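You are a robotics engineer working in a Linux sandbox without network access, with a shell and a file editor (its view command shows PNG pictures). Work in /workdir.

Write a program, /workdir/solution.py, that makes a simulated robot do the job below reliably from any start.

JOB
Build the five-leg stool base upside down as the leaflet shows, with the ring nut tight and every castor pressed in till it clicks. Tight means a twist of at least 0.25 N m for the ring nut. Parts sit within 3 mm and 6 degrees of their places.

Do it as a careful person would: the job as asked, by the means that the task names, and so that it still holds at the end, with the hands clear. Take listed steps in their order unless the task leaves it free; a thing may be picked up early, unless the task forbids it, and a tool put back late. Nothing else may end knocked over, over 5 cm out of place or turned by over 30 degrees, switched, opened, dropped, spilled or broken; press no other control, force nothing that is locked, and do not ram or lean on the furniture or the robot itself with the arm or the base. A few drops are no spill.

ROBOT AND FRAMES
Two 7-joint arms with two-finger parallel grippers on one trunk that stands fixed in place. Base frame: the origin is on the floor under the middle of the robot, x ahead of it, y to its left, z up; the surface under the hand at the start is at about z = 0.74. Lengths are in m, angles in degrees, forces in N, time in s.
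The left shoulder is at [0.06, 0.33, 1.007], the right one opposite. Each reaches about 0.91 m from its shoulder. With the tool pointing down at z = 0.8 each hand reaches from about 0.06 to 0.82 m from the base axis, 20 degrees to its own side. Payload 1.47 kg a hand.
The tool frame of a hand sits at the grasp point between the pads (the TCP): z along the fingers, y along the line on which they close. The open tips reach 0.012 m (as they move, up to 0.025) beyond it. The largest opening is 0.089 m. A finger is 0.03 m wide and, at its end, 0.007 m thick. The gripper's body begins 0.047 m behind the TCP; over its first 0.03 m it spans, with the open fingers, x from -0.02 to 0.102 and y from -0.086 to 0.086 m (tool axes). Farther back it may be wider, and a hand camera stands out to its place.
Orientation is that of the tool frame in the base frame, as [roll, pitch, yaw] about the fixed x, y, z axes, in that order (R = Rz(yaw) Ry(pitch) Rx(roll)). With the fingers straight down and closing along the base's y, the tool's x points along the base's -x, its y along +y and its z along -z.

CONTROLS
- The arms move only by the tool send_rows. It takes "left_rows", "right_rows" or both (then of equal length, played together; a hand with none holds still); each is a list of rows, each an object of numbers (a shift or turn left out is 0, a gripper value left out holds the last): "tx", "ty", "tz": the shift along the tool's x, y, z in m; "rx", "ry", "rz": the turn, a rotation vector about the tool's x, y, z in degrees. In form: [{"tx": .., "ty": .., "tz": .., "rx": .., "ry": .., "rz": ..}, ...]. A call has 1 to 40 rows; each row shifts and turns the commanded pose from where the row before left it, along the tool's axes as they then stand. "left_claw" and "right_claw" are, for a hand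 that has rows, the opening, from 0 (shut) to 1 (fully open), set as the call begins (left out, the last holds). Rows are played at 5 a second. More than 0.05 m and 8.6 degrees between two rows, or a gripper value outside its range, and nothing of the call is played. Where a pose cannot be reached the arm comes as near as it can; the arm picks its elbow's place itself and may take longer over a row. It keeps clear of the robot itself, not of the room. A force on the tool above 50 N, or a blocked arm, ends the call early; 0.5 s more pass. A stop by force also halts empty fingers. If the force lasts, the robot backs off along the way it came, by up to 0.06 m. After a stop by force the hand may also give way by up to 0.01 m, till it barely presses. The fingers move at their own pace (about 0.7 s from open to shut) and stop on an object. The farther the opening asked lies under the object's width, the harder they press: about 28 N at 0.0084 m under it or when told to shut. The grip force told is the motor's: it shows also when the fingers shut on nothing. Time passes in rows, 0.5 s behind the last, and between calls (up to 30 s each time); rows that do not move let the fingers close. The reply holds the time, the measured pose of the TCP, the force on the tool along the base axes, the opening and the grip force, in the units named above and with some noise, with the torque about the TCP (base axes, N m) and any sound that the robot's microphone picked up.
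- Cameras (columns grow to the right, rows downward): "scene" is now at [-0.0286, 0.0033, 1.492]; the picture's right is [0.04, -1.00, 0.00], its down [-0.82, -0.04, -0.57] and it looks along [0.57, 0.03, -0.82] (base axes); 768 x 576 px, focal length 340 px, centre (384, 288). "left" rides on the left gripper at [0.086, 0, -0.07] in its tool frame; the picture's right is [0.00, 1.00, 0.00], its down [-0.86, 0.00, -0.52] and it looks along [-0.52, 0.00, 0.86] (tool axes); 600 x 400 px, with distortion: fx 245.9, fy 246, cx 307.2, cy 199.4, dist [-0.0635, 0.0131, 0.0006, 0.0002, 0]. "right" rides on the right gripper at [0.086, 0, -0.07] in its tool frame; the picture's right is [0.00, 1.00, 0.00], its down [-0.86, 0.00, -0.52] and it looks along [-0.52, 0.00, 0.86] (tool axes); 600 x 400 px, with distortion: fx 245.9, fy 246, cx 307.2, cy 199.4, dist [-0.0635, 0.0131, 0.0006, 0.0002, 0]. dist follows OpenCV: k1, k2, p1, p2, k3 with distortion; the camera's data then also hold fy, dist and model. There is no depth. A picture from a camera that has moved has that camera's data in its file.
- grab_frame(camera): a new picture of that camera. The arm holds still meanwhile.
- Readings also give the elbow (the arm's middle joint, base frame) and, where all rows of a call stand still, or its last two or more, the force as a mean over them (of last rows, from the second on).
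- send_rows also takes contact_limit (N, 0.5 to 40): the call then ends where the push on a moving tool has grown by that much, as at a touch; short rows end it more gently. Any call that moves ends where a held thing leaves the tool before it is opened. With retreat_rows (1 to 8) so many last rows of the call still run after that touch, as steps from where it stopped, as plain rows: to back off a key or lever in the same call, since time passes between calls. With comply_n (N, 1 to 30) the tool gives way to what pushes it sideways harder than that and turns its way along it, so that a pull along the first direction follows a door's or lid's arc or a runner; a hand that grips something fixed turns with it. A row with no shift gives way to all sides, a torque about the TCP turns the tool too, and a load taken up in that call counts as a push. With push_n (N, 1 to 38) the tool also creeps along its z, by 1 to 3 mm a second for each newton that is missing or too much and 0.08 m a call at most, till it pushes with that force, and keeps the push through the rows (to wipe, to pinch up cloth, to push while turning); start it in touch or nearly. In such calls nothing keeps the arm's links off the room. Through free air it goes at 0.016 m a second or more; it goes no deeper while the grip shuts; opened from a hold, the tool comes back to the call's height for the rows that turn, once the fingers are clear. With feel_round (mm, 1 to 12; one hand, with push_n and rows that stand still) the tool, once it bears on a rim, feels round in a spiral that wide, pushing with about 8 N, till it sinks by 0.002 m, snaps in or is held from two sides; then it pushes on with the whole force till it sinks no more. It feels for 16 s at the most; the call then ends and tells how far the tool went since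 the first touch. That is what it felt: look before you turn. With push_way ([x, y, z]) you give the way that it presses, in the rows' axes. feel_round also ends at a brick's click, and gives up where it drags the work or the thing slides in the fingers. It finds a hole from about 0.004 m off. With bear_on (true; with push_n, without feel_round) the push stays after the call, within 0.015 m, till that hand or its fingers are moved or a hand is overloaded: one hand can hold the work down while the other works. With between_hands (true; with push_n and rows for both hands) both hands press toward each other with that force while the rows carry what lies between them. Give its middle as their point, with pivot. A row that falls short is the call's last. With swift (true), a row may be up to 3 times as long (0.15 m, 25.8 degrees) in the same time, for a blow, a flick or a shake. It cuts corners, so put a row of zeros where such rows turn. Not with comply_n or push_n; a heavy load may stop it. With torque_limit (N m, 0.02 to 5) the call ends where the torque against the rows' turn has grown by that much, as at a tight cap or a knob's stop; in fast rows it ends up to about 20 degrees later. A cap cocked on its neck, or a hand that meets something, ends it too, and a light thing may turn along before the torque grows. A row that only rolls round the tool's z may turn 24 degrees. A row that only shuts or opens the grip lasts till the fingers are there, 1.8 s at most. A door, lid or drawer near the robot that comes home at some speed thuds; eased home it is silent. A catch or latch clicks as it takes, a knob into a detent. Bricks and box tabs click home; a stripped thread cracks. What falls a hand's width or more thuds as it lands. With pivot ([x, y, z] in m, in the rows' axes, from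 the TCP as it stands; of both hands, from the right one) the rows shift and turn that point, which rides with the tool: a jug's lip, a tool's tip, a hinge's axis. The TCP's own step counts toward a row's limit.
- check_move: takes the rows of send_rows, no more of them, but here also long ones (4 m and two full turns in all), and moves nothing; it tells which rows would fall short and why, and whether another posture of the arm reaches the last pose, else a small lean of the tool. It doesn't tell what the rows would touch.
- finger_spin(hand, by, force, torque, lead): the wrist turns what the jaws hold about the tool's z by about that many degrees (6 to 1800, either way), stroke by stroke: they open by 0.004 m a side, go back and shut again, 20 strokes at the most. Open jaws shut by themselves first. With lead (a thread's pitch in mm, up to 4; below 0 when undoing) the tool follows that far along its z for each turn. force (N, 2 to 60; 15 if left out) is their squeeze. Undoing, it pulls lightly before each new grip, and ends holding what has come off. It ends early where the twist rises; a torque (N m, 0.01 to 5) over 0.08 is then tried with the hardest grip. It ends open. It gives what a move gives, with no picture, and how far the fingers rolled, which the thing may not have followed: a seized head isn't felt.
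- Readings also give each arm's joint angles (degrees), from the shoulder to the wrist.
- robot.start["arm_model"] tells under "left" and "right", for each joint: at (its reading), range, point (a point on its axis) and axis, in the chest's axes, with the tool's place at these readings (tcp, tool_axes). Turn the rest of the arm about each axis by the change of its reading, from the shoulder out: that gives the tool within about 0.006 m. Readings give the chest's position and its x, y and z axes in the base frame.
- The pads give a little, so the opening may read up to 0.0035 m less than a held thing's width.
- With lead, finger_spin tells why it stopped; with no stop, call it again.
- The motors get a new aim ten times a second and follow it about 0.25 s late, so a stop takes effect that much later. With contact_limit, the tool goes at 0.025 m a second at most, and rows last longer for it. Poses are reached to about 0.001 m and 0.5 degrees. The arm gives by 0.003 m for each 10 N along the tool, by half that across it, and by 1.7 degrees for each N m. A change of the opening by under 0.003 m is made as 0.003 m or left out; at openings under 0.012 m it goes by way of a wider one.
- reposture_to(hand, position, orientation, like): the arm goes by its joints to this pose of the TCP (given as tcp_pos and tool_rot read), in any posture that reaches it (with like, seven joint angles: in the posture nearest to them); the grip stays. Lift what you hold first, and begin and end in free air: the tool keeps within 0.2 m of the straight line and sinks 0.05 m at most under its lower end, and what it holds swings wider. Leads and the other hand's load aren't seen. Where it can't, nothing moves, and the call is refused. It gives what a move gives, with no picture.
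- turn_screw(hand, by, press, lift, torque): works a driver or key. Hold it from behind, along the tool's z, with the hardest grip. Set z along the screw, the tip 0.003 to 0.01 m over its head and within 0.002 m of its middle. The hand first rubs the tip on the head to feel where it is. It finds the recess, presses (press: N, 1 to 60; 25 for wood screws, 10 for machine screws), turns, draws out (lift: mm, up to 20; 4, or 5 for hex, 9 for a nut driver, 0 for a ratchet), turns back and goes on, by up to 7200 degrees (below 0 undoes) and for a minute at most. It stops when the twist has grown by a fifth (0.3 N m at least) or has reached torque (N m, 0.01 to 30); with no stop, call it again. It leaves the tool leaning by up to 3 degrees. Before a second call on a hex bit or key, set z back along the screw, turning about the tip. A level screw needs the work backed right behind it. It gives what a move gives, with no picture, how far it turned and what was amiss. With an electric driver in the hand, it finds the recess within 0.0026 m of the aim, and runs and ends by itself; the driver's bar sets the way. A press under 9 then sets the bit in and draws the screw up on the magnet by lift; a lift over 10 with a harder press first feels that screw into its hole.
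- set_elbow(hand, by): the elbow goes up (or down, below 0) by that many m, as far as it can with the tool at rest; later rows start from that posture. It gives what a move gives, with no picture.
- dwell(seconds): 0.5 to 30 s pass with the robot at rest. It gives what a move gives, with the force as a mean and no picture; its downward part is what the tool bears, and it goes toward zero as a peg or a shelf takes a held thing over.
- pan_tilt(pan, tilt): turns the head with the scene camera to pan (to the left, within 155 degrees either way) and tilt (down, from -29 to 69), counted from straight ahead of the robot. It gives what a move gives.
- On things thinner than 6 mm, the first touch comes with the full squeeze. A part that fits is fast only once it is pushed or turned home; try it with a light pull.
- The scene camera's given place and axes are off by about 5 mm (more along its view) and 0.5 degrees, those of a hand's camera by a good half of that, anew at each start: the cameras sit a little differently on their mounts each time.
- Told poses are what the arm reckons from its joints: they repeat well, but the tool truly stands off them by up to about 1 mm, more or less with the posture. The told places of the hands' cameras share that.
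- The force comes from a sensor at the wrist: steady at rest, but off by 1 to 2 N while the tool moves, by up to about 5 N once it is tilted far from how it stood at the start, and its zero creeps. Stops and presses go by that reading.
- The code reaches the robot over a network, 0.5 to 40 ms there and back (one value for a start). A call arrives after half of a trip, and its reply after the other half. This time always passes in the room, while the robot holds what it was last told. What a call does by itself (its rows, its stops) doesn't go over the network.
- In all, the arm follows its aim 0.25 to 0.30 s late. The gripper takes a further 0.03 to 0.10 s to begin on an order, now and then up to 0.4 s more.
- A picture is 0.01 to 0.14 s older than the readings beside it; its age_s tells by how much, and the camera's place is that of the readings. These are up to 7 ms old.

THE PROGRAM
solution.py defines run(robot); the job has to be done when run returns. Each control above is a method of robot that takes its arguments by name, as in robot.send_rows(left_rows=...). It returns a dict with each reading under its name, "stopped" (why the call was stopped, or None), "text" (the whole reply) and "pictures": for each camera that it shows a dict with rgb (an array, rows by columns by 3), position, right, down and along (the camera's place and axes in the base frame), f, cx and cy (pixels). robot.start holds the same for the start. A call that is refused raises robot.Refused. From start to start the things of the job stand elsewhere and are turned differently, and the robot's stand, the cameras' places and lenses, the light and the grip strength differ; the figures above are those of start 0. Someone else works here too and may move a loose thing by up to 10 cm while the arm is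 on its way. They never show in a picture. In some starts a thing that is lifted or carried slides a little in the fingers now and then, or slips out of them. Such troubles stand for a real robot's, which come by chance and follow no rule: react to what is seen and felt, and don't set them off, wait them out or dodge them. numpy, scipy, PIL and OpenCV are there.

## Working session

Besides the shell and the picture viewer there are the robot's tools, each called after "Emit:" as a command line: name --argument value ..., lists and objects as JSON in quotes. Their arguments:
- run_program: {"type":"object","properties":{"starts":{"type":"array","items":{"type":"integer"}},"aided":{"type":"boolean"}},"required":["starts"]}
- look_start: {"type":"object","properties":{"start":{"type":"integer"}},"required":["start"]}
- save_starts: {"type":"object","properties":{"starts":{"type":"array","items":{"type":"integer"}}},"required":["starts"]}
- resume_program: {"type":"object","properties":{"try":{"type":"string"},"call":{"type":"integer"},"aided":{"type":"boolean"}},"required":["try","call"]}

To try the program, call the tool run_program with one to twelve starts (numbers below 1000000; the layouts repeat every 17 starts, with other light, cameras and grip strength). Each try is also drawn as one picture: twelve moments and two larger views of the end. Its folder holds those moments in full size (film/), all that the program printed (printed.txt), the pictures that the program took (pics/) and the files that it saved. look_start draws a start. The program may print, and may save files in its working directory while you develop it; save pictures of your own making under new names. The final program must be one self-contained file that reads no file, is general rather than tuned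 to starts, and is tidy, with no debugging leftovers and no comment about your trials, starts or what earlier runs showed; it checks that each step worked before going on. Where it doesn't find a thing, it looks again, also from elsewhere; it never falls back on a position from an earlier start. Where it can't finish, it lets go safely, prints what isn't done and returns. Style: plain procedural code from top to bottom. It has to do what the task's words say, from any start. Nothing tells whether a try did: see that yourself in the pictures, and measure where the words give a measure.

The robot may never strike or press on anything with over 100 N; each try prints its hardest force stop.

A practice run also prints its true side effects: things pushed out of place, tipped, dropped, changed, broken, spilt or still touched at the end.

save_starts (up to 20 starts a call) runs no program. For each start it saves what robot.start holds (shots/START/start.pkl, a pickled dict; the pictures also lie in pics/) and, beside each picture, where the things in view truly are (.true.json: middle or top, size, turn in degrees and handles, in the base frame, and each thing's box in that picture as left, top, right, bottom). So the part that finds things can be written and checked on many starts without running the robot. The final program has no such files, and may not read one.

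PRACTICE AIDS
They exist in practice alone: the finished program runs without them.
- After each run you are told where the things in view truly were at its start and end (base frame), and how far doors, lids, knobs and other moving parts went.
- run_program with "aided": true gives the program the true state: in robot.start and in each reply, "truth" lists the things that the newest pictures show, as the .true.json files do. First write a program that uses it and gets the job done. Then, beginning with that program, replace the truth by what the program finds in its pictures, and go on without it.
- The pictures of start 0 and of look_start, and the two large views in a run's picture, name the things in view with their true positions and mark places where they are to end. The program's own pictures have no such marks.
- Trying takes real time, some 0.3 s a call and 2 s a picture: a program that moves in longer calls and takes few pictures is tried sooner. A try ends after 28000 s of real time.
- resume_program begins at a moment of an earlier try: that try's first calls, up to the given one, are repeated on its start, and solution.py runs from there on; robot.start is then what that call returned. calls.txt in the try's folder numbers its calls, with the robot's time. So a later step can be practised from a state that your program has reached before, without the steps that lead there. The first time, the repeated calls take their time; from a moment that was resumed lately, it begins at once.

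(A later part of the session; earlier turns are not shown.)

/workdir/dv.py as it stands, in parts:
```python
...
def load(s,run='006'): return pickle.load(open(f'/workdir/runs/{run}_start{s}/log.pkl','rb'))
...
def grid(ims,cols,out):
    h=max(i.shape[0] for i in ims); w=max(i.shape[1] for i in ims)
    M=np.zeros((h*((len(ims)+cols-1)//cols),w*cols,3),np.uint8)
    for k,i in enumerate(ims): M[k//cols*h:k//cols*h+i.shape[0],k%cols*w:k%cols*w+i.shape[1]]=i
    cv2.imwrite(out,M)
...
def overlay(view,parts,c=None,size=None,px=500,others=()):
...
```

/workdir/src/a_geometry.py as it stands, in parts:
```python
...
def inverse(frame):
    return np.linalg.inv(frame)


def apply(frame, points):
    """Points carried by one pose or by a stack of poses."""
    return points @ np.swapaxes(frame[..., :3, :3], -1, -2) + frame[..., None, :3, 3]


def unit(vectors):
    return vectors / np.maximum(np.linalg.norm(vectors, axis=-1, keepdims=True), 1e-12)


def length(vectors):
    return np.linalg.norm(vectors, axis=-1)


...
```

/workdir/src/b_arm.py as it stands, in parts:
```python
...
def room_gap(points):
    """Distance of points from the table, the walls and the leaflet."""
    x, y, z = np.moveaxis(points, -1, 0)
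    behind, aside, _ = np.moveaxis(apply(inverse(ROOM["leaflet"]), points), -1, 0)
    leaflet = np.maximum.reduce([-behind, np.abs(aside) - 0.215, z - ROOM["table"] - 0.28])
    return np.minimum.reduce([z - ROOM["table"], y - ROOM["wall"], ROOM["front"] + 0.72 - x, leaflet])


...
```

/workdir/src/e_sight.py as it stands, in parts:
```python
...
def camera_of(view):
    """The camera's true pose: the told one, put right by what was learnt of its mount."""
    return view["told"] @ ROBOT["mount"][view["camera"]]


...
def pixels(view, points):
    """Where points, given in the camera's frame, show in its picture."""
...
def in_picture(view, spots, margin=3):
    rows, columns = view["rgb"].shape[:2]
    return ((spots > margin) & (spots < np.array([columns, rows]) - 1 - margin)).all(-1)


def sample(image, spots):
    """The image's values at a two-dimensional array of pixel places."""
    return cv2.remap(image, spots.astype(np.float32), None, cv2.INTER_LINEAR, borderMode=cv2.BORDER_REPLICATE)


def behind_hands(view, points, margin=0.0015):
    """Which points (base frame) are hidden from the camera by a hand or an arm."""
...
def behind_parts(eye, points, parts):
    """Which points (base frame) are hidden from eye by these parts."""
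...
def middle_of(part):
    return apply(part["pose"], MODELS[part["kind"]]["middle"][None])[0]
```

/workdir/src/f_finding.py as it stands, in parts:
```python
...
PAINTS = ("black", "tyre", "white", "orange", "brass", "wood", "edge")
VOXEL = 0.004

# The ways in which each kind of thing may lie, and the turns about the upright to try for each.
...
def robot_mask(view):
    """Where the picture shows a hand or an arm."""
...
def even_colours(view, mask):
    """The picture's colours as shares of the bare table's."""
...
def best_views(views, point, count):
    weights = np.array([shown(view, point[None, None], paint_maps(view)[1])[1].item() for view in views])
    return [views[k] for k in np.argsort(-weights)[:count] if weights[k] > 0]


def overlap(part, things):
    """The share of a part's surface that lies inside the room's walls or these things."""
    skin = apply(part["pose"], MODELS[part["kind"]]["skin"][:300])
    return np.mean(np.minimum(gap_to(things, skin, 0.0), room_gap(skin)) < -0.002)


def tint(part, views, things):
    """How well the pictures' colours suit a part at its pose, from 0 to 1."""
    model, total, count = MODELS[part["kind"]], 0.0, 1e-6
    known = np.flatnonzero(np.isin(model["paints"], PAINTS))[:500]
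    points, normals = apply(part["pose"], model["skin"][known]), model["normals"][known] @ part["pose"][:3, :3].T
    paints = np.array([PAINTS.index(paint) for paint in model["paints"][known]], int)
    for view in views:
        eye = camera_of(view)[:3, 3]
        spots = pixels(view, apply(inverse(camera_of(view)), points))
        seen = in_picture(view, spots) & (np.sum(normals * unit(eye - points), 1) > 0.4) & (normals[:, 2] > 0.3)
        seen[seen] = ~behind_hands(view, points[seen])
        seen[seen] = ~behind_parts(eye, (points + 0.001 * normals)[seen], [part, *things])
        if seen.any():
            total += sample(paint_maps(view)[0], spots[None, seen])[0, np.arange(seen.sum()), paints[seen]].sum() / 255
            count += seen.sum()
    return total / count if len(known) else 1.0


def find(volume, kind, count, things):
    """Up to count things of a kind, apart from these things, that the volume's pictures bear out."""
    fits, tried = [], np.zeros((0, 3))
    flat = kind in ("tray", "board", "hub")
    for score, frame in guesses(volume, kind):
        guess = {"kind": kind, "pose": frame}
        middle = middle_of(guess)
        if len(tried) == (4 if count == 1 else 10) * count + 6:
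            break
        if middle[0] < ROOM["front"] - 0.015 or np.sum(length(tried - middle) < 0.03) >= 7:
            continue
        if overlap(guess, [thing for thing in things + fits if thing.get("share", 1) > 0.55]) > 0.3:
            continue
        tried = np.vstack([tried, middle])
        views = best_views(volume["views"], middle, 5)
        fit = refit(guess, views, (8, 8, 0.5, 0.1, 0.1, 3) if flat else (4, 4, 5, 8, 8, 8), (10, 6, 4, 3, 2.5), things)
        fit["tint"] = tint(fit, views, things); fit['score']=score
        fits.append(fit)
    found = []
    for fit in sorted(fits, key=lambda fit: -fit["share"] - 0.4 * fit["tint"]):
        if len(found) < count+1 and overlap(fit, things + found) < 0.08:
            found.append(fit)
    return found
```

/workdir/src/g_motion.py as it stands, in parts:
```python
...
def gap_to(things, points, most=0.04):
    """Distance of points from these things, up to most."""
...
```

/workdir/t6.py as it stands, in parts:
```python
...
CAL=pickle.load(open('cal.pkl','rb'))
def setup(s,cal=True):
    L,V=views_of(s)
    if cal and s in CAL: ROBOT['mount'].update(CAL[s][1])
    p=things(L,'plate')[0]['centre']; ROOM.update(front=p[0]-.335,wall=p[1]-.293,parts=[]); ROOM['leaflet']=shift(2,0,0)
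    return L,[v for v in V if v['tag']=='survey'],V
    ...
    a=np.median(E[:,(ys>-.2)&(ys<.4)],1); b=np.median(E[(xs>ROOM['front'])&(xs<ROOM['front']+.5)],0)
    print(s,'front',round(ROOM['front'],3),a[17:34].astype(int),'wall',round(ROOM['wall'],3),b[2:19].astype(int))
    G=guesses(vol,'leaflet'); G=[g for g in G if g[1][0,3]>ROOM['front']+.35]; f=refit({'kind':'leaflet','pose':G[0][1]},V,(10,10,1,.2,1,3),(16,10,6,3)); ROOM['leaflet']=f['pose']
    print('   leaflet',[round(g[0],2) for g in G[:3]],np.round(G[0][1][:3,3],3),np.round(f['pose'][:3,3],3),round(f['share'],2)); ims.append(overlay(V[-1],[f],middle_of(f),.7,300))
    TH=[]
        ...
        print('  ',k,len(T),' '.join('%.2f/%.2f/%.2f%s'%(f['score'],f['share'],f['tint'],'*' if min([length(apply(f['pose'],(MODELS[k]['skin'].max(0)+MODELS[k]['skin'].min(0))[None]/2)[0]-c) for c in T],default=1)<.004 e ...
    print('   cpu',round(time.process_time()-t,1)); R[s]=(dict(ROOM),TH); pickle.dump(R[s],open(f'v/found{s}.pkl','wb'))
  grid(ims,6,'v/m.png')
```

```bash
cd /workdir; python3 - <<'EOF'
s=open('src/f_finding.py').read()
a=s.index("def overlap("); b=s.index("def tint(")
s=s[:a]+'''def overlap(part, things):
    """The share of a part's surface that lies inside the room's walls or in the place of another part."""
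    skin = apply(part["pose"], MODELS[part["kind"]]["skin"][:300])
    rivals = [thing for thing in things if thing["kind"] not in BOARDS or part["kind"] in BOARDS]
    return np.mean((gap_to(rivals, skin, 0.002) < 0.001) | (room_gap(skin) < -0.006))


'''+s[b:]
s=s.replace('VOXEL = 0.004','VOXEL = 0.004\nBOARDS = ("tray", "board")').replace('''> 0.55]) > 0.3:''','''> 0.52]) > 0.3:''').replace("overlap(fit, things + found) < 0.08","overlap(fit, things + found) < 0.12")
open('src/f_finding.py','w').write(s)
s=open('t6.py').read()
s=s.replace("    print(s,'front'","    print(s)\n    0 and print(s,'front'").replace("ims.append(overlay(V[-1],[f],middle_of(f),.7,300))","")
s=s.replace("    print('   cpu'","""    for p in TH:
        if p['kind'] in('castor','insert','nut') and p['pose'][2,2]<.97:
            im=overlay(best_views(V,middle_of(p),1)[0],[p],middle_of(p),.12,160); cv2.putText(im,f"{s} {p['share']:.2f}",(3,14),0,.5,(0,255,255)); ims.append(im)
    print('   cpu'""").replace("grid(ims,6,'v/m.png')","grid(ims,11,f'v/m{sys.argv[1]}.png')")
open('t6.py','w').write(s)
EOF
(python3 t6.py 0 2 3 5 7 11 > v/a.txt &  python3 t6.py 8 12 13 14 16 > v/b.txt; wait); cat v/a.txt v/b.txt | grep -v "plate\|cpu"; python3 -c "
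import cv2,numpy as np; cv2.imwrite('v/m.png',np.vstack([cv2.imread('v/m0.png'),cv2.imread('v/m8.png')]))"
```

```text
0
   leaflet [0.48, 0.35, 0.35] [0.774 0.039 0.742] [0.778 0.042 0.73 ] 0.43
   tray 0 0.92/0.39/0.86 0.74/0.14/0.63
   board 0 0.81/0.47/0.67
   hub 1 0.63/0.57/1.00* 0.43/0.13/1.00
   nut 1 1.08/0.66/0.98* 0.43/0.38/0.00
   leg 5 1.01/0.55/0.94* 0.94/0.50/0.83* 0.91/0.46/0.81* 0.83/0.49/0.73* 0.88/0.43/0.78* 0.60/0.21/0.75
   castor 3 0.79/0.57/0.74 0.76/0.57/0.71* 0.75/0.60/0.61 0.77/0.54/0.72 0.75/0.41/0.85*
   insert 5 0.94/0.61/0.71* 0.88/0.61/0.69* 0.86/0.62/0.65* 0.83/0.61/0.62* 0.97/0.55/0.71* 0.58/0.32/0.74
2
   leaflet [0.48, 0.33, 0.33] [0.759 0.182 0.742] [0.761 0.184 0.74 ] 0.48
   tray 0 0.96/0.37/0.87 0.82/0.17/0.74
   board 0 0.83/0.54/0.75
   hub 1 0.64/0.59/1.00* 0.48/0.15/1.00
   nut 1 1.08/0.63/0.98* 0.43/0.28/0.00
   leg 5 1.00/0.54/0.93* 0.99/0.55/0.87* 0.86/0.56/0.77* 0.78/0.57/0.72* 0.93/0.54/0.80* 0.58/0.24/0.70
   castor 4 0.71/0.55/0.77* 0.83/0.46/0.93 0.70/0.55/0.66* 0.79/0.46/0.73* 0.89/0.35/0.82
   insert 5 0.82/0.60/0.66* 0.81/0.60/0.63* 0.82/0.54/0.61 0.54/0.63/0.09 0.79/0.43/0.56* 0.72/0.55/0.19*
3
   leaflet [0.5, 0.35, 0.34] [0.865 0.08  0.742] [0.864 0.084 0.736] 0.49
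   tray 0 0.97/0.37/0.90 0.79/0.15/0.72
   board 0 0.85/0.48/0.73
   hub 1 0.62/0.45/1.00* 0.39/0.15/1.00
   nut 1 1.09/0.63/0.99* 0.44/0.25/0.00
   leg 5 1.00/0.57/0.90* 1.01/0.47/0.97* 0.99/0.47/0.94* 0.95/0.49/0.83* 0.87/0.48/0.76* 0.59/0.22/0.41
   castor 4 0.77/0.56/0.66* 0.95/0.45/0.92 0.74/0.15/0.81
   insert 5 0.84/0.63/0.66* 0.89/0.63/0.65* 1.01/0.55/0.78* 0.85/0.58/0.62* 0.74/0.61/0.45* 0.54/0.34/0.72
5
   leaflet [0.45, 0.34, 0.32] [ 0.925 -0.028  0.742] [ 0.929 -0.025  0.741] 0.47
   tray 0 0.96/0.33/0.89 0.74/0.15/0.79
   board 0 0.84/0.58/0.79
   hub 1 0.61/0.51/1.00* 0.42/0.16/1.00
   nut 1 1.07/0.51/0.94* 0.43/0.27/0.00
   leg 5 0.89/0.52/0.98* 0.98/0.58/0.85* 0.99/0.51/0.92* 0.76/0.52/0.77* 0.88/0.52/0.72* 0.63/0.23/0.48
   castor 4 0.84/0.42/0.80 0.69/0.49/0.57* 0.77/0.43/0.68 0.78/0.25/0.82
   insert 5 0.79/0.47/0.59 0.91/0.42/0.70 0.92/0.42/0.66* 0.85/0.43/0.57* 0.81/0.44/0.53 0.56/0.21/0.76
7
   leaflet [0.39, 0.29, 0.29] [0.933 0.062 0.742] [0.941 0.065 0.743] 0.37
   tray 0 0.96/0.34/0.91 0.79/0.15/0.82
   board 0 0.84/0.52/0.83
   hub 1 0.65/0.46/1.00* 0.39/0.16/1.00
   nut 1 1.04/0.53/0.94* 0.44/0.28/0.00
   leg 5 1.00/0.54/0.98* 0.99/0.52/0.93* 0.94/0.48/0.84* 0.77/0.53/0.68* 0.76/0.46/0.79* 0.58/0.24/0.53
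   castor 3 0.74/0.47/0.78* 0.73/0.49/0.72* 0.75/0.46/0.70 0.86/0.41/0.81 0.77/0.25/0.74
   insert 5 0.88/0.52/0.69* 0.87/0.54/0.61* 0.80/0.51/0.61* 0.84/0.48/0.56* 0.75/0.48/0.38 0.61/0.37/0.52
11
   leaflet [0.47, 0.32, 0.32] [0.73  0.044 0.742] [0.731 0.047 0.747] 0.44
   tray 0 0.92/0.31/0.89 0.73/0.15/0.72
   board 0 0.78/0.57/0.74
   hub 1 0.62/0.47/1.00* 0.42/0.13/1.00
   nut 1 1.02/0.68/0.95* 0.43/0.26/0.00
   leg 5 1.04/0.58/0.94* 0.95/0.53/0.91* 0.85/0.58/0.77* 0.98/0.53/0.81* 0.66/0.58/0.64* 0.56/0.17/0.70
   castor 3 0.94/0.45/0.90 0.68/0.15/0.94 0.72/0.20/0.71
   insert 5 0.98/0.61/0.82* 0.98/0.62/0.71* 0.89/0.65/0.65* 0.91/0.63/0.69* 0.97/0.56/0.70* 0.68/0.19/0.79
8
   leaflet [0.48, 0.34, 0.32] [0.866 0.082 0.742] [0.855 0.095 0.743] 0.36
   tray 0 0.94/0.43/0.89 0.69/0.14/0.66
   board 0 0.73/0.53/0.68
   hub 1 0.63/0.52/1.00* 0.44/0.15/1.00
   nut 1 1.03/0.64/0.98* 0.42/0.44/0.00
   leg 5 0.89/0.55/0.77* 0.86/0.48/0.89* 0.86/0.51/0.81* 0.75/0.49/0.79* 0.83/0.43/0.75* 0.57/0.22/0.39
   castor 5 0.95/0.53/0.88* 0.74/0.61/0.65* 0.66/0.56/0.54* 0.70/0.46/0.57* 0.76/0.29/0.81
   insert 5 0.91/0.67/0.66* 0.86/0.65/0.64* 0.96/0.61/0.69* 0.93/0.58/0.69* 0.86/0.64/0.53* 0.49/0.53/0.00
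12
   leaflet [0.46, 0.31, 0.31] [ 0.92  -0.063  0.742] [ 0.917 -0.063  0.742] 0.44
   tray 0 0.93/0.29/0.88 0.75/0.14/0.76
   board 0 0.76/0.53/0.78
   hub 1 0.63/0.50/1.00* 0.40/0.13/1.00
   nut 1 1.10/0.56/0.97 0.42/0.32/0.00
   leg 5 0.85/0.63/0.70* 0.85/0.49/0.99* 0.99/0.51/0.92* 0.95/0.51/0.90* 0.79/0.47/0.83* 0.58/0.23/0.39
   castor 3 0.95/0.46/0.84 0.84/0.46/0.77 0.73/0.50/0.66 0.77/0.45/0.70
   insert 5 0.81/0.60/0.55 0.86/0.56/0.61* 0.77/0.57/0.54* 0.80/0.50/0.60 0.86/0.45/0.59 0.55/0.27/0.68
13
   leaflet [0.45, 0.32, 0.31] [0.821 0.054 0.742] [0.818 0.059 0.736] 0.37
   tray 0 0.93/0.43/0.83 0.74/0.17/0.66
   board 0 0.81/0.59/0.71
   hub 1 0.67/0.52/1.00* 0.41/0.15/1.00
   nut 1 1.06/0.65/0.97* 0.44/0.33/0.00
   leg 5 0.91/0.62/0.94* 0.86/0.61/0.76* 0.87/0.58/0.84* 0.87/0.50/0.83* 0.84/0.52/0.77* 0.59/0.25/0.47
   castor 3 0.73/0.59/0.70* 0.97/0.50/0.88 0.72/0.53/0.76* 0.94/0.52/0.76*
   insert 5 0.89/0.61/0.78* 0.99/0.64/0.71* 0.94/0.65/0.68* 0.89/0.62/0.64* 0.90/0.61/0.63* 0.54/0.10/0.99
14
   leaflet [0.44, 0.34, 0.3] [0.932 0.11  0.742] [0.934 0.112 0.745] 0.55
   tray 0 0.96/0.30/0.90 0.73/0.13/0.72
   board 0 0.78/0.48/0.73
   hub 1 0.66/0.59/1.00* 0.43/0.13/1.00
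   nut 1 1.05/0.50/0.96* 0.43/0.35/0.00
   leg 5 0.91/0.59/0.82* 0.90/0.50/0.98* 0.97/0.50/0.92* 1.00/0.50/0.92* 0.99/0.48/0.87* 0.58/0.28/0.38
   castor 4 0.76/0.50/0.73* 0.78/0.44/0.83 0.84/0.27/0.71 0.77/0.23/0.77 0.74/0.17/0.41
   insert 5 0.92/0.49/0.67 0.78/0.44/0.53 0.76/0.46/0.45 0.71/0.47/0.40* 0.71/0.46/0.38 0.54/0.11/0.94
16
   leaflet [0.44, 0.33, 0.32] [0.837 0.225 0.742] [0.84  0.225 0.74 ] 0.38
   tray 0 0.94/0.36/0.86 0.70/0.17/0.58
   board 0 0.79/0.59/0.65
   hub 1 0.63/0.58/1.00* 0.41/0.13/1.00
   nut 1 0.99/0.69/0.95* 0.57/0.20/0.45
   leg 5 0.94/0.60/0.94* 0.87/0.59/0.78* 0.86/0.55/0.81* 0.85/0.53/0.77* 0.85/0.54/0.73* 0.59/0.28/0.38
   castor 3 0.76/0.56/0.76* 0.71/0.54/0.71 0.73/0.49/0.62 0.76/0.43/0.73* 0.76/0.24/0.64 0.66/0.21/0.61
   insert 5 0.95/0.59/0.67* 0.83/0.60/0.62* 0.92/0.55/0.71* 0.86/0.60/0.51* 0.73/0.57/0.46* 0.55/0.38/0.41
```

View /workdir/v/m.png

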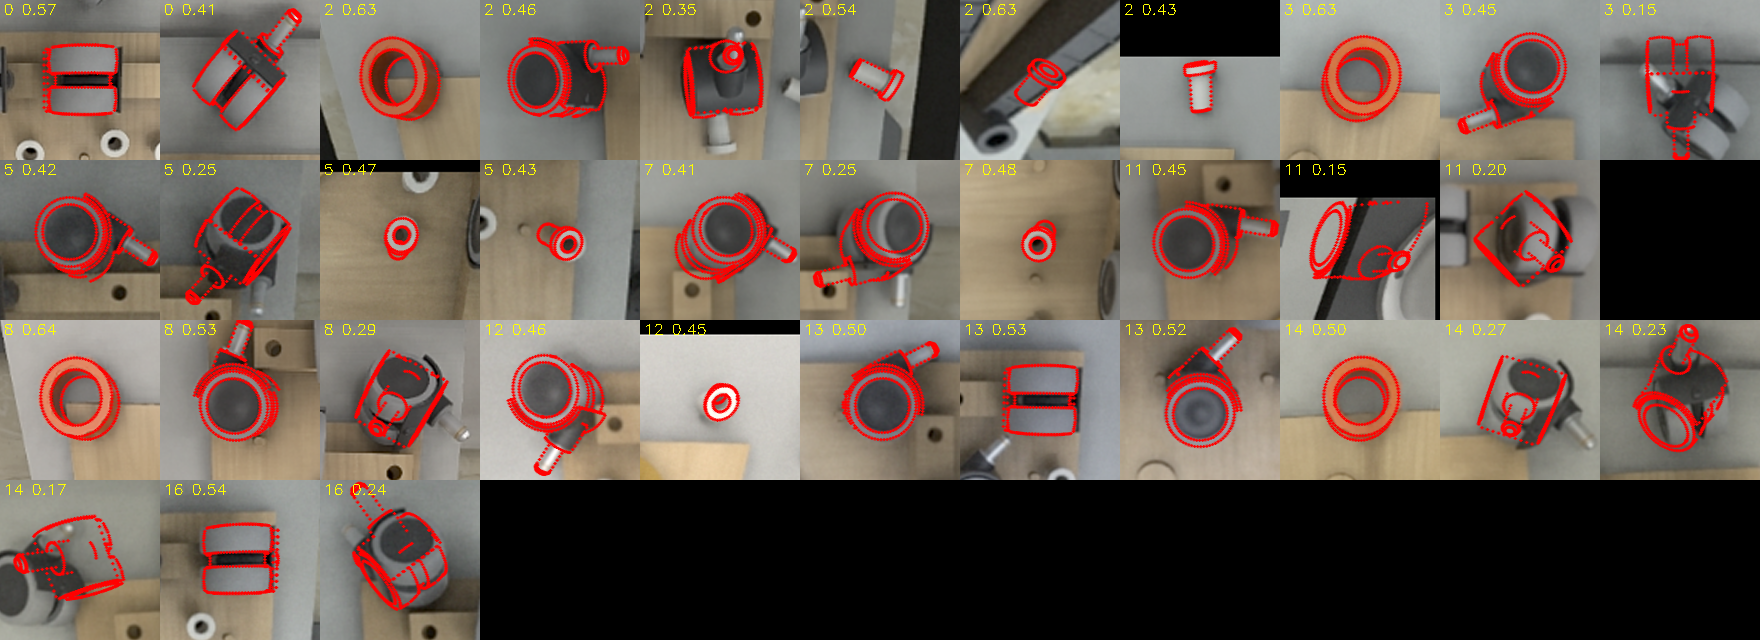

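```bash
cd /workdir; cat > t8.py <<'EOF'
exec(open('t6.py').read().split("if __name__")[0])
D=[]
m=MODELS['castor']
for s in CAL:
    L,V,_=setup(s); room,TH=pickle.load(open(f'v/found{s}.pkl','rb')); ROOM.update(room)
    for v in V[1:-1] if V[0]['camera']=='scene' else V[:-1]:
        ev=even_colours(v,robot_mask(v)); eye=camera_of(v)[:3,3]
        for p in TH:
            if p['kind']!='castor' or p['share']<.45 or length(middle_of(p)-eye)>.42: continue
            pts=apply(p['pose'],m['skin']); n=m['normals']@p['pose'][:3,:3].T; uv=pixels(v,apply(inverse(camera_of(v)),pts)); c=np.sum(n*unit(eye-pts),1)
            ok=in_picture(v,uv)&(c>.35); ok[ok]=~behind_hands(v,pts[ok],.004); ok[ok]=~behind_parts(eye,(pts+.001*n)[ok],TH)
            if ok.any():
                col=sample(ev,uv[None,ok])[0]; rho=np.hypot(m['skin'][ok,0]-.0192,m['skin'][ok,2]-.059)
                cls=np.where(m['paints'][ok]=='tyre',np.where(np.abs(m['normals'][ok,1])>.7,1,0),np.where(m['paints'][ok]=='steel',2,np.where((rho<.0195)&(np.abs(m['skin'][ok,1])>.02),3,np.where(rho<.022,4,5))))
                D.append(np.column_stack([cls,n[ok,2],col,np.full(ok.sum(),s)]))
D=np.vstack(D)
for k,name in enumerate(('tread','tyre side','steel','cap','gap','hood')):
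    print(name.ljust(10),end='')
    for a,b in((-.4,.1),(.1,.45),(.45,.75),(.75,1.1)):
        d=D[(D[:,0]==k)&(D[:,1]>a)&(D[:,1]<b)]; print(len(d),np.round(np.percentile(d[:,3],[10,50,90]),2) if len(d) else '',end=' | ')
    print()
EOF
python3 t8.py
```

```text
tread     543 [0.35 0.52 0.73] | 2122 [0.42 0.61 0.84] | 4112 [0.56 0.74 0.96] | 7693 [0.69 0.87 1.04] | 
tyre side 761 [0.34 0.56 0.72] | 1353 [0.33 0.58 0.79] | 474 [0.43 0.66 0.92] | 658 [0.56 0.78 0.92] | 
steel     74 [0.24 0.54 0.85] | 57 [0.4  0.64 0.82] | 59 [0.57 0.78 1.15] | 238 [0.68 0.88 1.24] | 
cap       2223 [0.23 0.28 0.37] | 283 [0.32 0.44 0.58] | 0  | 1271 [0.29 0.36 0.57] | 
gap       164 [0.1  0.23 0.54] | 706 [0.11 0.25 0.5 ] | 1035 [0.13 0.26 0.53] | 2022 [0.1  0.25 0.58] | 
hood      992 [0.18 0.25 0.42] | 977 [0.2  0.28 0.46] | 448 [0.16 0.31 0.57] | 1083 [0.2  0.35 0.63] | 
```

```bash
cd /workdir; ls; wc -l src/*
```

```text
__pycache__
armov.py
cal.pkl
dev_common.py
dims.json
dv.py
exp1.py
exp2.py
exp3.py
exp4.py
exp_common.py
kin0.py
mont.py
ortho0.py
pics
runs
shapes_dev.py
shots
solution.py
src
start0
t1.py
t2.py
t3.py
t4.py
t5.py
t6.py
t7.py
t8.py
t_ortho.py
t_room.py
t_shape.py
v
   73 src/a_geometry.py
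  159 src/b_arm.py
  114 src/c_shapes.py
   48 src/d_models.py
  191 src/e_sight.py
  212 src/f_finding.py
  147 src/g_motion.py
  105 src/h_grasps.py
   16 src/i_handling.py
 1065 total
```

```bash
cd /workdir; cat src/a_geometry.py src/b_arm.py
```

```text
import cv2
import numpy as np
from scipy import ndimage
from scipy.spatial.transform import Rotation

HANDS = ("left", "right")
X, Y, Z = np.eye(3)

# What the program knows: the robot's last readings and what it has seen of the room.
ROBOT = {"link": None, "now": None, "arm": {}, "mount": {}, "held": {}}
ROOM = {"table": 0.74, "front": None, "wall": None, "leaflet": None, "parts": []}


class Failed(Exception):
    """A step did not work."""


# ---------------------------------------------------------------- poses

def pose(rotation=None, place=(0, 0, 0)):
    result = np.eye(4)
    if rotation is not None:
        result[:3, :3] = rotation
    result[:3, 3] = place
    return result


def shift(x=0.0, y=0.0, z=0.0):
    return pose(None, (x, y, z))


def turn(axis, degrees):
    return pose(Rotation.from_rotvec(np.radians(degrees) * np.asarray(axis, float)).as_matrix())


def nudge(six):
    """The pose for a shift and a rotation vector (m, rad)."""
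    return pose(Rotation.from_rotvec(six[3:]).as_matrix(), six[:3])


def inverse(frame):
    return np.linalg.inv(frame)


def apply(frame, points):
    """Points carried by one pose or by a stack of poses."""
    return points @ np.swapaxes(frame[..., :3, :3], -1, -2) + frame[..., None, :3, 3]


def unit(vectors):
    return vectors / np.maximum(np.linalg.norm(vectors, axis=-1, keepdims=True), 1e-12)


def length(vectors):
    return np.linalg.norm(vectors, axis=-1)


def angle_between(a, b):
    return np.degrees(np.arccos(np.clip(np.sum(unit(a) * unit(b), -1), -1, 1)))


def turn_between(a, b):
    """Degrees between the orientations of two poses."""
    return np.degrees(Rotation.from_matrix(a[:3, :3].T @ b[:3, :3]).magnitude())


def heading_of(vector):
    return np.degrees(np.arctan2(vector[1], vector[0]))


def downward(place, heading, pitch=0.0, roll=0.0):
    """A tool pose: fingers down, camera toward heading, then pitched and rolled."""
    return shift(*place) @ turn(Z, heading) @ turn(X, 180) @ turn(Y, pitch) @ turn(X, roll)
# ---------------------------------------------------------------- the arms

FULL_OPENING = 0.0889


def command(name, **arguments):
    """Call the robot and keep its readings."""
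    reply = getattr(ROBOT["link"], name)(**arguments)
    if "left_tcp_pos" in reply:
        ROBOT["now"] = reply
    return reply


def reading(hand, name):
    return np.array(ROBOT["now"][hand + "_" + name], float)


def tool(hand):
    rotation = Rotation.from_euler("xyz", reading(hand, "tool_rot"), degrees=True)
    return pose(rotation.as_matrix(), reading(hand, "tcp_pos"))


def joints(hand):
    return np.radians(reading(hand, "joint angles"))


def opening(hand):
    return float(reading(hand, "gripper_width"))


def other(hand):
    return HANDS[hand == "left"]


def learn_arms(start):
    chest = pose(np.array(start["chest axes"]).T, start["chest position"])
    for hand in HANDS:
        model = start["arm_model"][hand]
        axes = Rotation.from_matrix(np.array(model["tool_axes"]).T).as_matrix()
        ROBOT["arm"][hand] = {
            "at": np.radians(model["at"]),
            "range": np.radians(model["range"]),
            "point": apply(chest, np.array(model["point"])),
            "axis": unit(np.array(model["axis"]) @ chest[:3, :3].T),
            "tool": chest @ pose(axes, model["tcp"]),
            "side": 1 if hand == "right" else -1,
        }


def forward(hand, postures):
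    """Tool poses, joint points and joint axes for a stack of postures."""
    arm = ROBOT["arm"][hand]
    chain = np.tile(np.eye(4), (len(postures), 1, 1))
    points, axes = [], []
    for j, (point, axis) in enumerate(zip(arm["point"], arm["axis"])):
        points.append(chain[:, :3, :3] @ point + chain[:, :3, 3])
        axes.append(chain[:, :3, :3] @ axis)
        angle = (postures[:, j] - arm["at"][j])[:, None, None]
        cross = np.cross(np.eye(3), axis)
        step = np.tile(np.eye(4), (len(postures), 1, 1))
        step[:, :3, :3] += np.sin(angle) * cross + (1 - np.cos(angle)) * (cross @ cross)
        step[:, :3, 3] = point - step[:, :3, :3] @ point
        chain = chain @ step
    return chain @ arm["tool"], np.stack(points, 1), np.stack(axes, 1)


def settle_joints(hand, targets, postures, rounds=25):
    """Bring postures to the target tool poses with the third joint kept as it is."""
    for _ in range(rounds):
        tools, points, axes = forward(hand, postures)
        miss = Rotation.from_matrix(targets[:, :3, :3] @ tools[:, :3, :3].transpose(0, 2, 1))
        error = np.hstack([targets[:, :3, 3] - tools[:, :3, 3], 0.3 * miss.as_rotvec()])
        rates = np.concatenate([np.cross(axes, tools[:, None, :3, 3] - points), 0.3 * axes], 2)
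        rates[:, 2] = 0
        normal = rates.transpose(0, 2, 1) @ rates + 1e-4 * np.eye(6)
        step = (rates @ np.linalg.solve(normal, error[..., None]))[..., 0]
        postures = postures + step / np.maximum(1, np.abs(step).max(1, keepdims=True) / 0.5)
        postures[:, 3] = np.clip(postures[:, 3], 0.4, np.pi)
    postures[:, ::2] = (postures[:, ::2] + np.pi) % (2 * np.pi) - np.pi
    return postures, length(error) < 1e-3


def arm_balls(hand, postures):
    """Balls that cover the arm from the shoulder to the hand: centres and radii."""
    tools, points, axes = forward(hand, postures)
    axes = axes * ROBOT["arm"][hand]["side"]
    shoulder, elbow, wrist = points[:, 0], points[:, 3], points[:, 4]
    tcp, out, along = tools[:, :3, 3], tools[:, :3, 0], tools[:, :3, 2]
    balls = [
        (shoulder + 0.075 * axes[:, 1], 0.06),
        (shoulder + 0.06 * axes[:, 1] + 0.1 * axes[:, 2], 0.06),
        (shoulder + 0.19 * axes[:, 2], 0.055),
        (elbow, 0.06),
        (elbow - 0.075 * axes[:, 3], 0.055),
        (wrist - 0.25 * axes[:, 4] - 0.05 * axes[:, 3], 0.055),
        (wrist - 0.17 * axes[:, 4], 0.05),
        (wrist - 0.08 * axes[:, 4] - 0.015 * axes[:, 5], 0.055),
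        (wrist - 0.02 * axes[:, 5], 0.055),
        (wrist + 0.02 * axes[:, 5], 0.05),
        (tcp - 0.255 * along, 0.05),
        (tcp - 0.19 * along, 0.048),
        (tcp - 0.125 * along, 0.052),
        (tcp - 0.07 * along + 0.08 * out, 0.03),
    ]
    return np.stack([ball[0] for ball in balls], 1), np.array([ball[1] for ball in balls])


def room_gap(points):
    """Distance of points from the table, the walls and the leaflet."""
    x, y, z = np.moveaxis(points, -1, 0)
    behind, aside, _ = np.moveaxis(apply(inverse(ROOM["leaflet"]), points), -1, 0)
    leaflet = np.maximum.reduce([-behind, np.abs(aside) - 0.215, z - ROOM["table"] - 0.28])
    return np.minimum.reduce([z - ROOM["table"], y - ROOM["wall"], ROOM["front"] + 0.72 - x, leaflet])


def arm_gap(hand, postures, beside=None):
    """Least distance of the arm from the room and, given its posture, from the other arm."""
    centres, radii = arm_balls(hand, postures)
    gap = (room_gap(centres) - radii).min(1)
    if beside is not None:
        others, sizes = arm_balls(other(hand), beside[None])
        between = length(centres[:, :, None] - others) - radii[:, None] - sizes
        gap = np.minimum(gap, between.min((1, 2)) - 0.01)
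    return gap


def strain(hand, postures, beside=None):
    """How awkward postures are: near a joint's end, stretched, folded or close to the room."""
    low, high = ROBOT["arm"][hand]["range"].T
    spare = np.degrees(np.minimum(postures - low, high - postures)).min(1)
    angles = np.degrees(postures)
    gap = arm_gap(hand, postures, beside)
    cost = (np.maximum(0, 35 - spare) / 20) ** 2
    cost += (np.maximum(0, 55 - angles[:, 3]) / 20) ** 2
    cost += (np.maximum(0, 25 - np.abs(angles[:, 5])) / 25) ** 2
    cost += (np.maximum(0, 0.06 - gap) / 0.03) ** 2
    cost += (angles[:, 2] / 70) ** 2 + (angles[:, 4] / 150) ** 2
    return np.where((spare > 9) & (gap > 0.015) & (angles[:, 3] > 33), cost, np.inf)


def postures_for(hand, targets, beside=None, near=None):
    """The easiest posture for each target tool pose, and its strain (inf: out of reach)."""
    arm = ROBOT["arm"][hand]
    seeds = np.radians([[0, 10, swing, 90, roll, 70, 0] for swing, roll in
                        ((0, 0), (0, 85), (0, -85), (35, 0), (-35, 0), (70, 0), (-70, 0))])
    count = len(targets)
    targets = np.repeat(targets, len(seeds), 0)
    postures = np.tile(seeds, (count, 1))
    wrist = targets[:, :3, 3] - 0.247 * targets[:, :3, 2] - arm["point"][0]
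    postures[:, 0] = arm["side"] * np.arctan2(wrist[:, 1], wrist[:, 0]) - 0.7 * postures[:, 2]
    rest = forward(hand, postures)[0][:, :3, :3].transpose(0, 2, 1) @ targets[:, :3, :3]
    postures[:, 6] = arm["side"] * np.arctan2(rest[:, 1, 0] - rest[:, 0, 1], rest[:, 0, 0] + rest[:, 1, 1])
    postures, reached = settle_joints(hand, targets, postures)
    cost = np.where(reached, strain(hand, postures, beside), np.inf)
    if near is not None:
        cost += np.abs(postures - near).max(1) / 4
    cost = cost.reshape(count, -1)
    best = cost.argmin(1)
    return postures.reshape(count, -1, 7)[np.arange(count), best], cost[np.arange(count), best]
```

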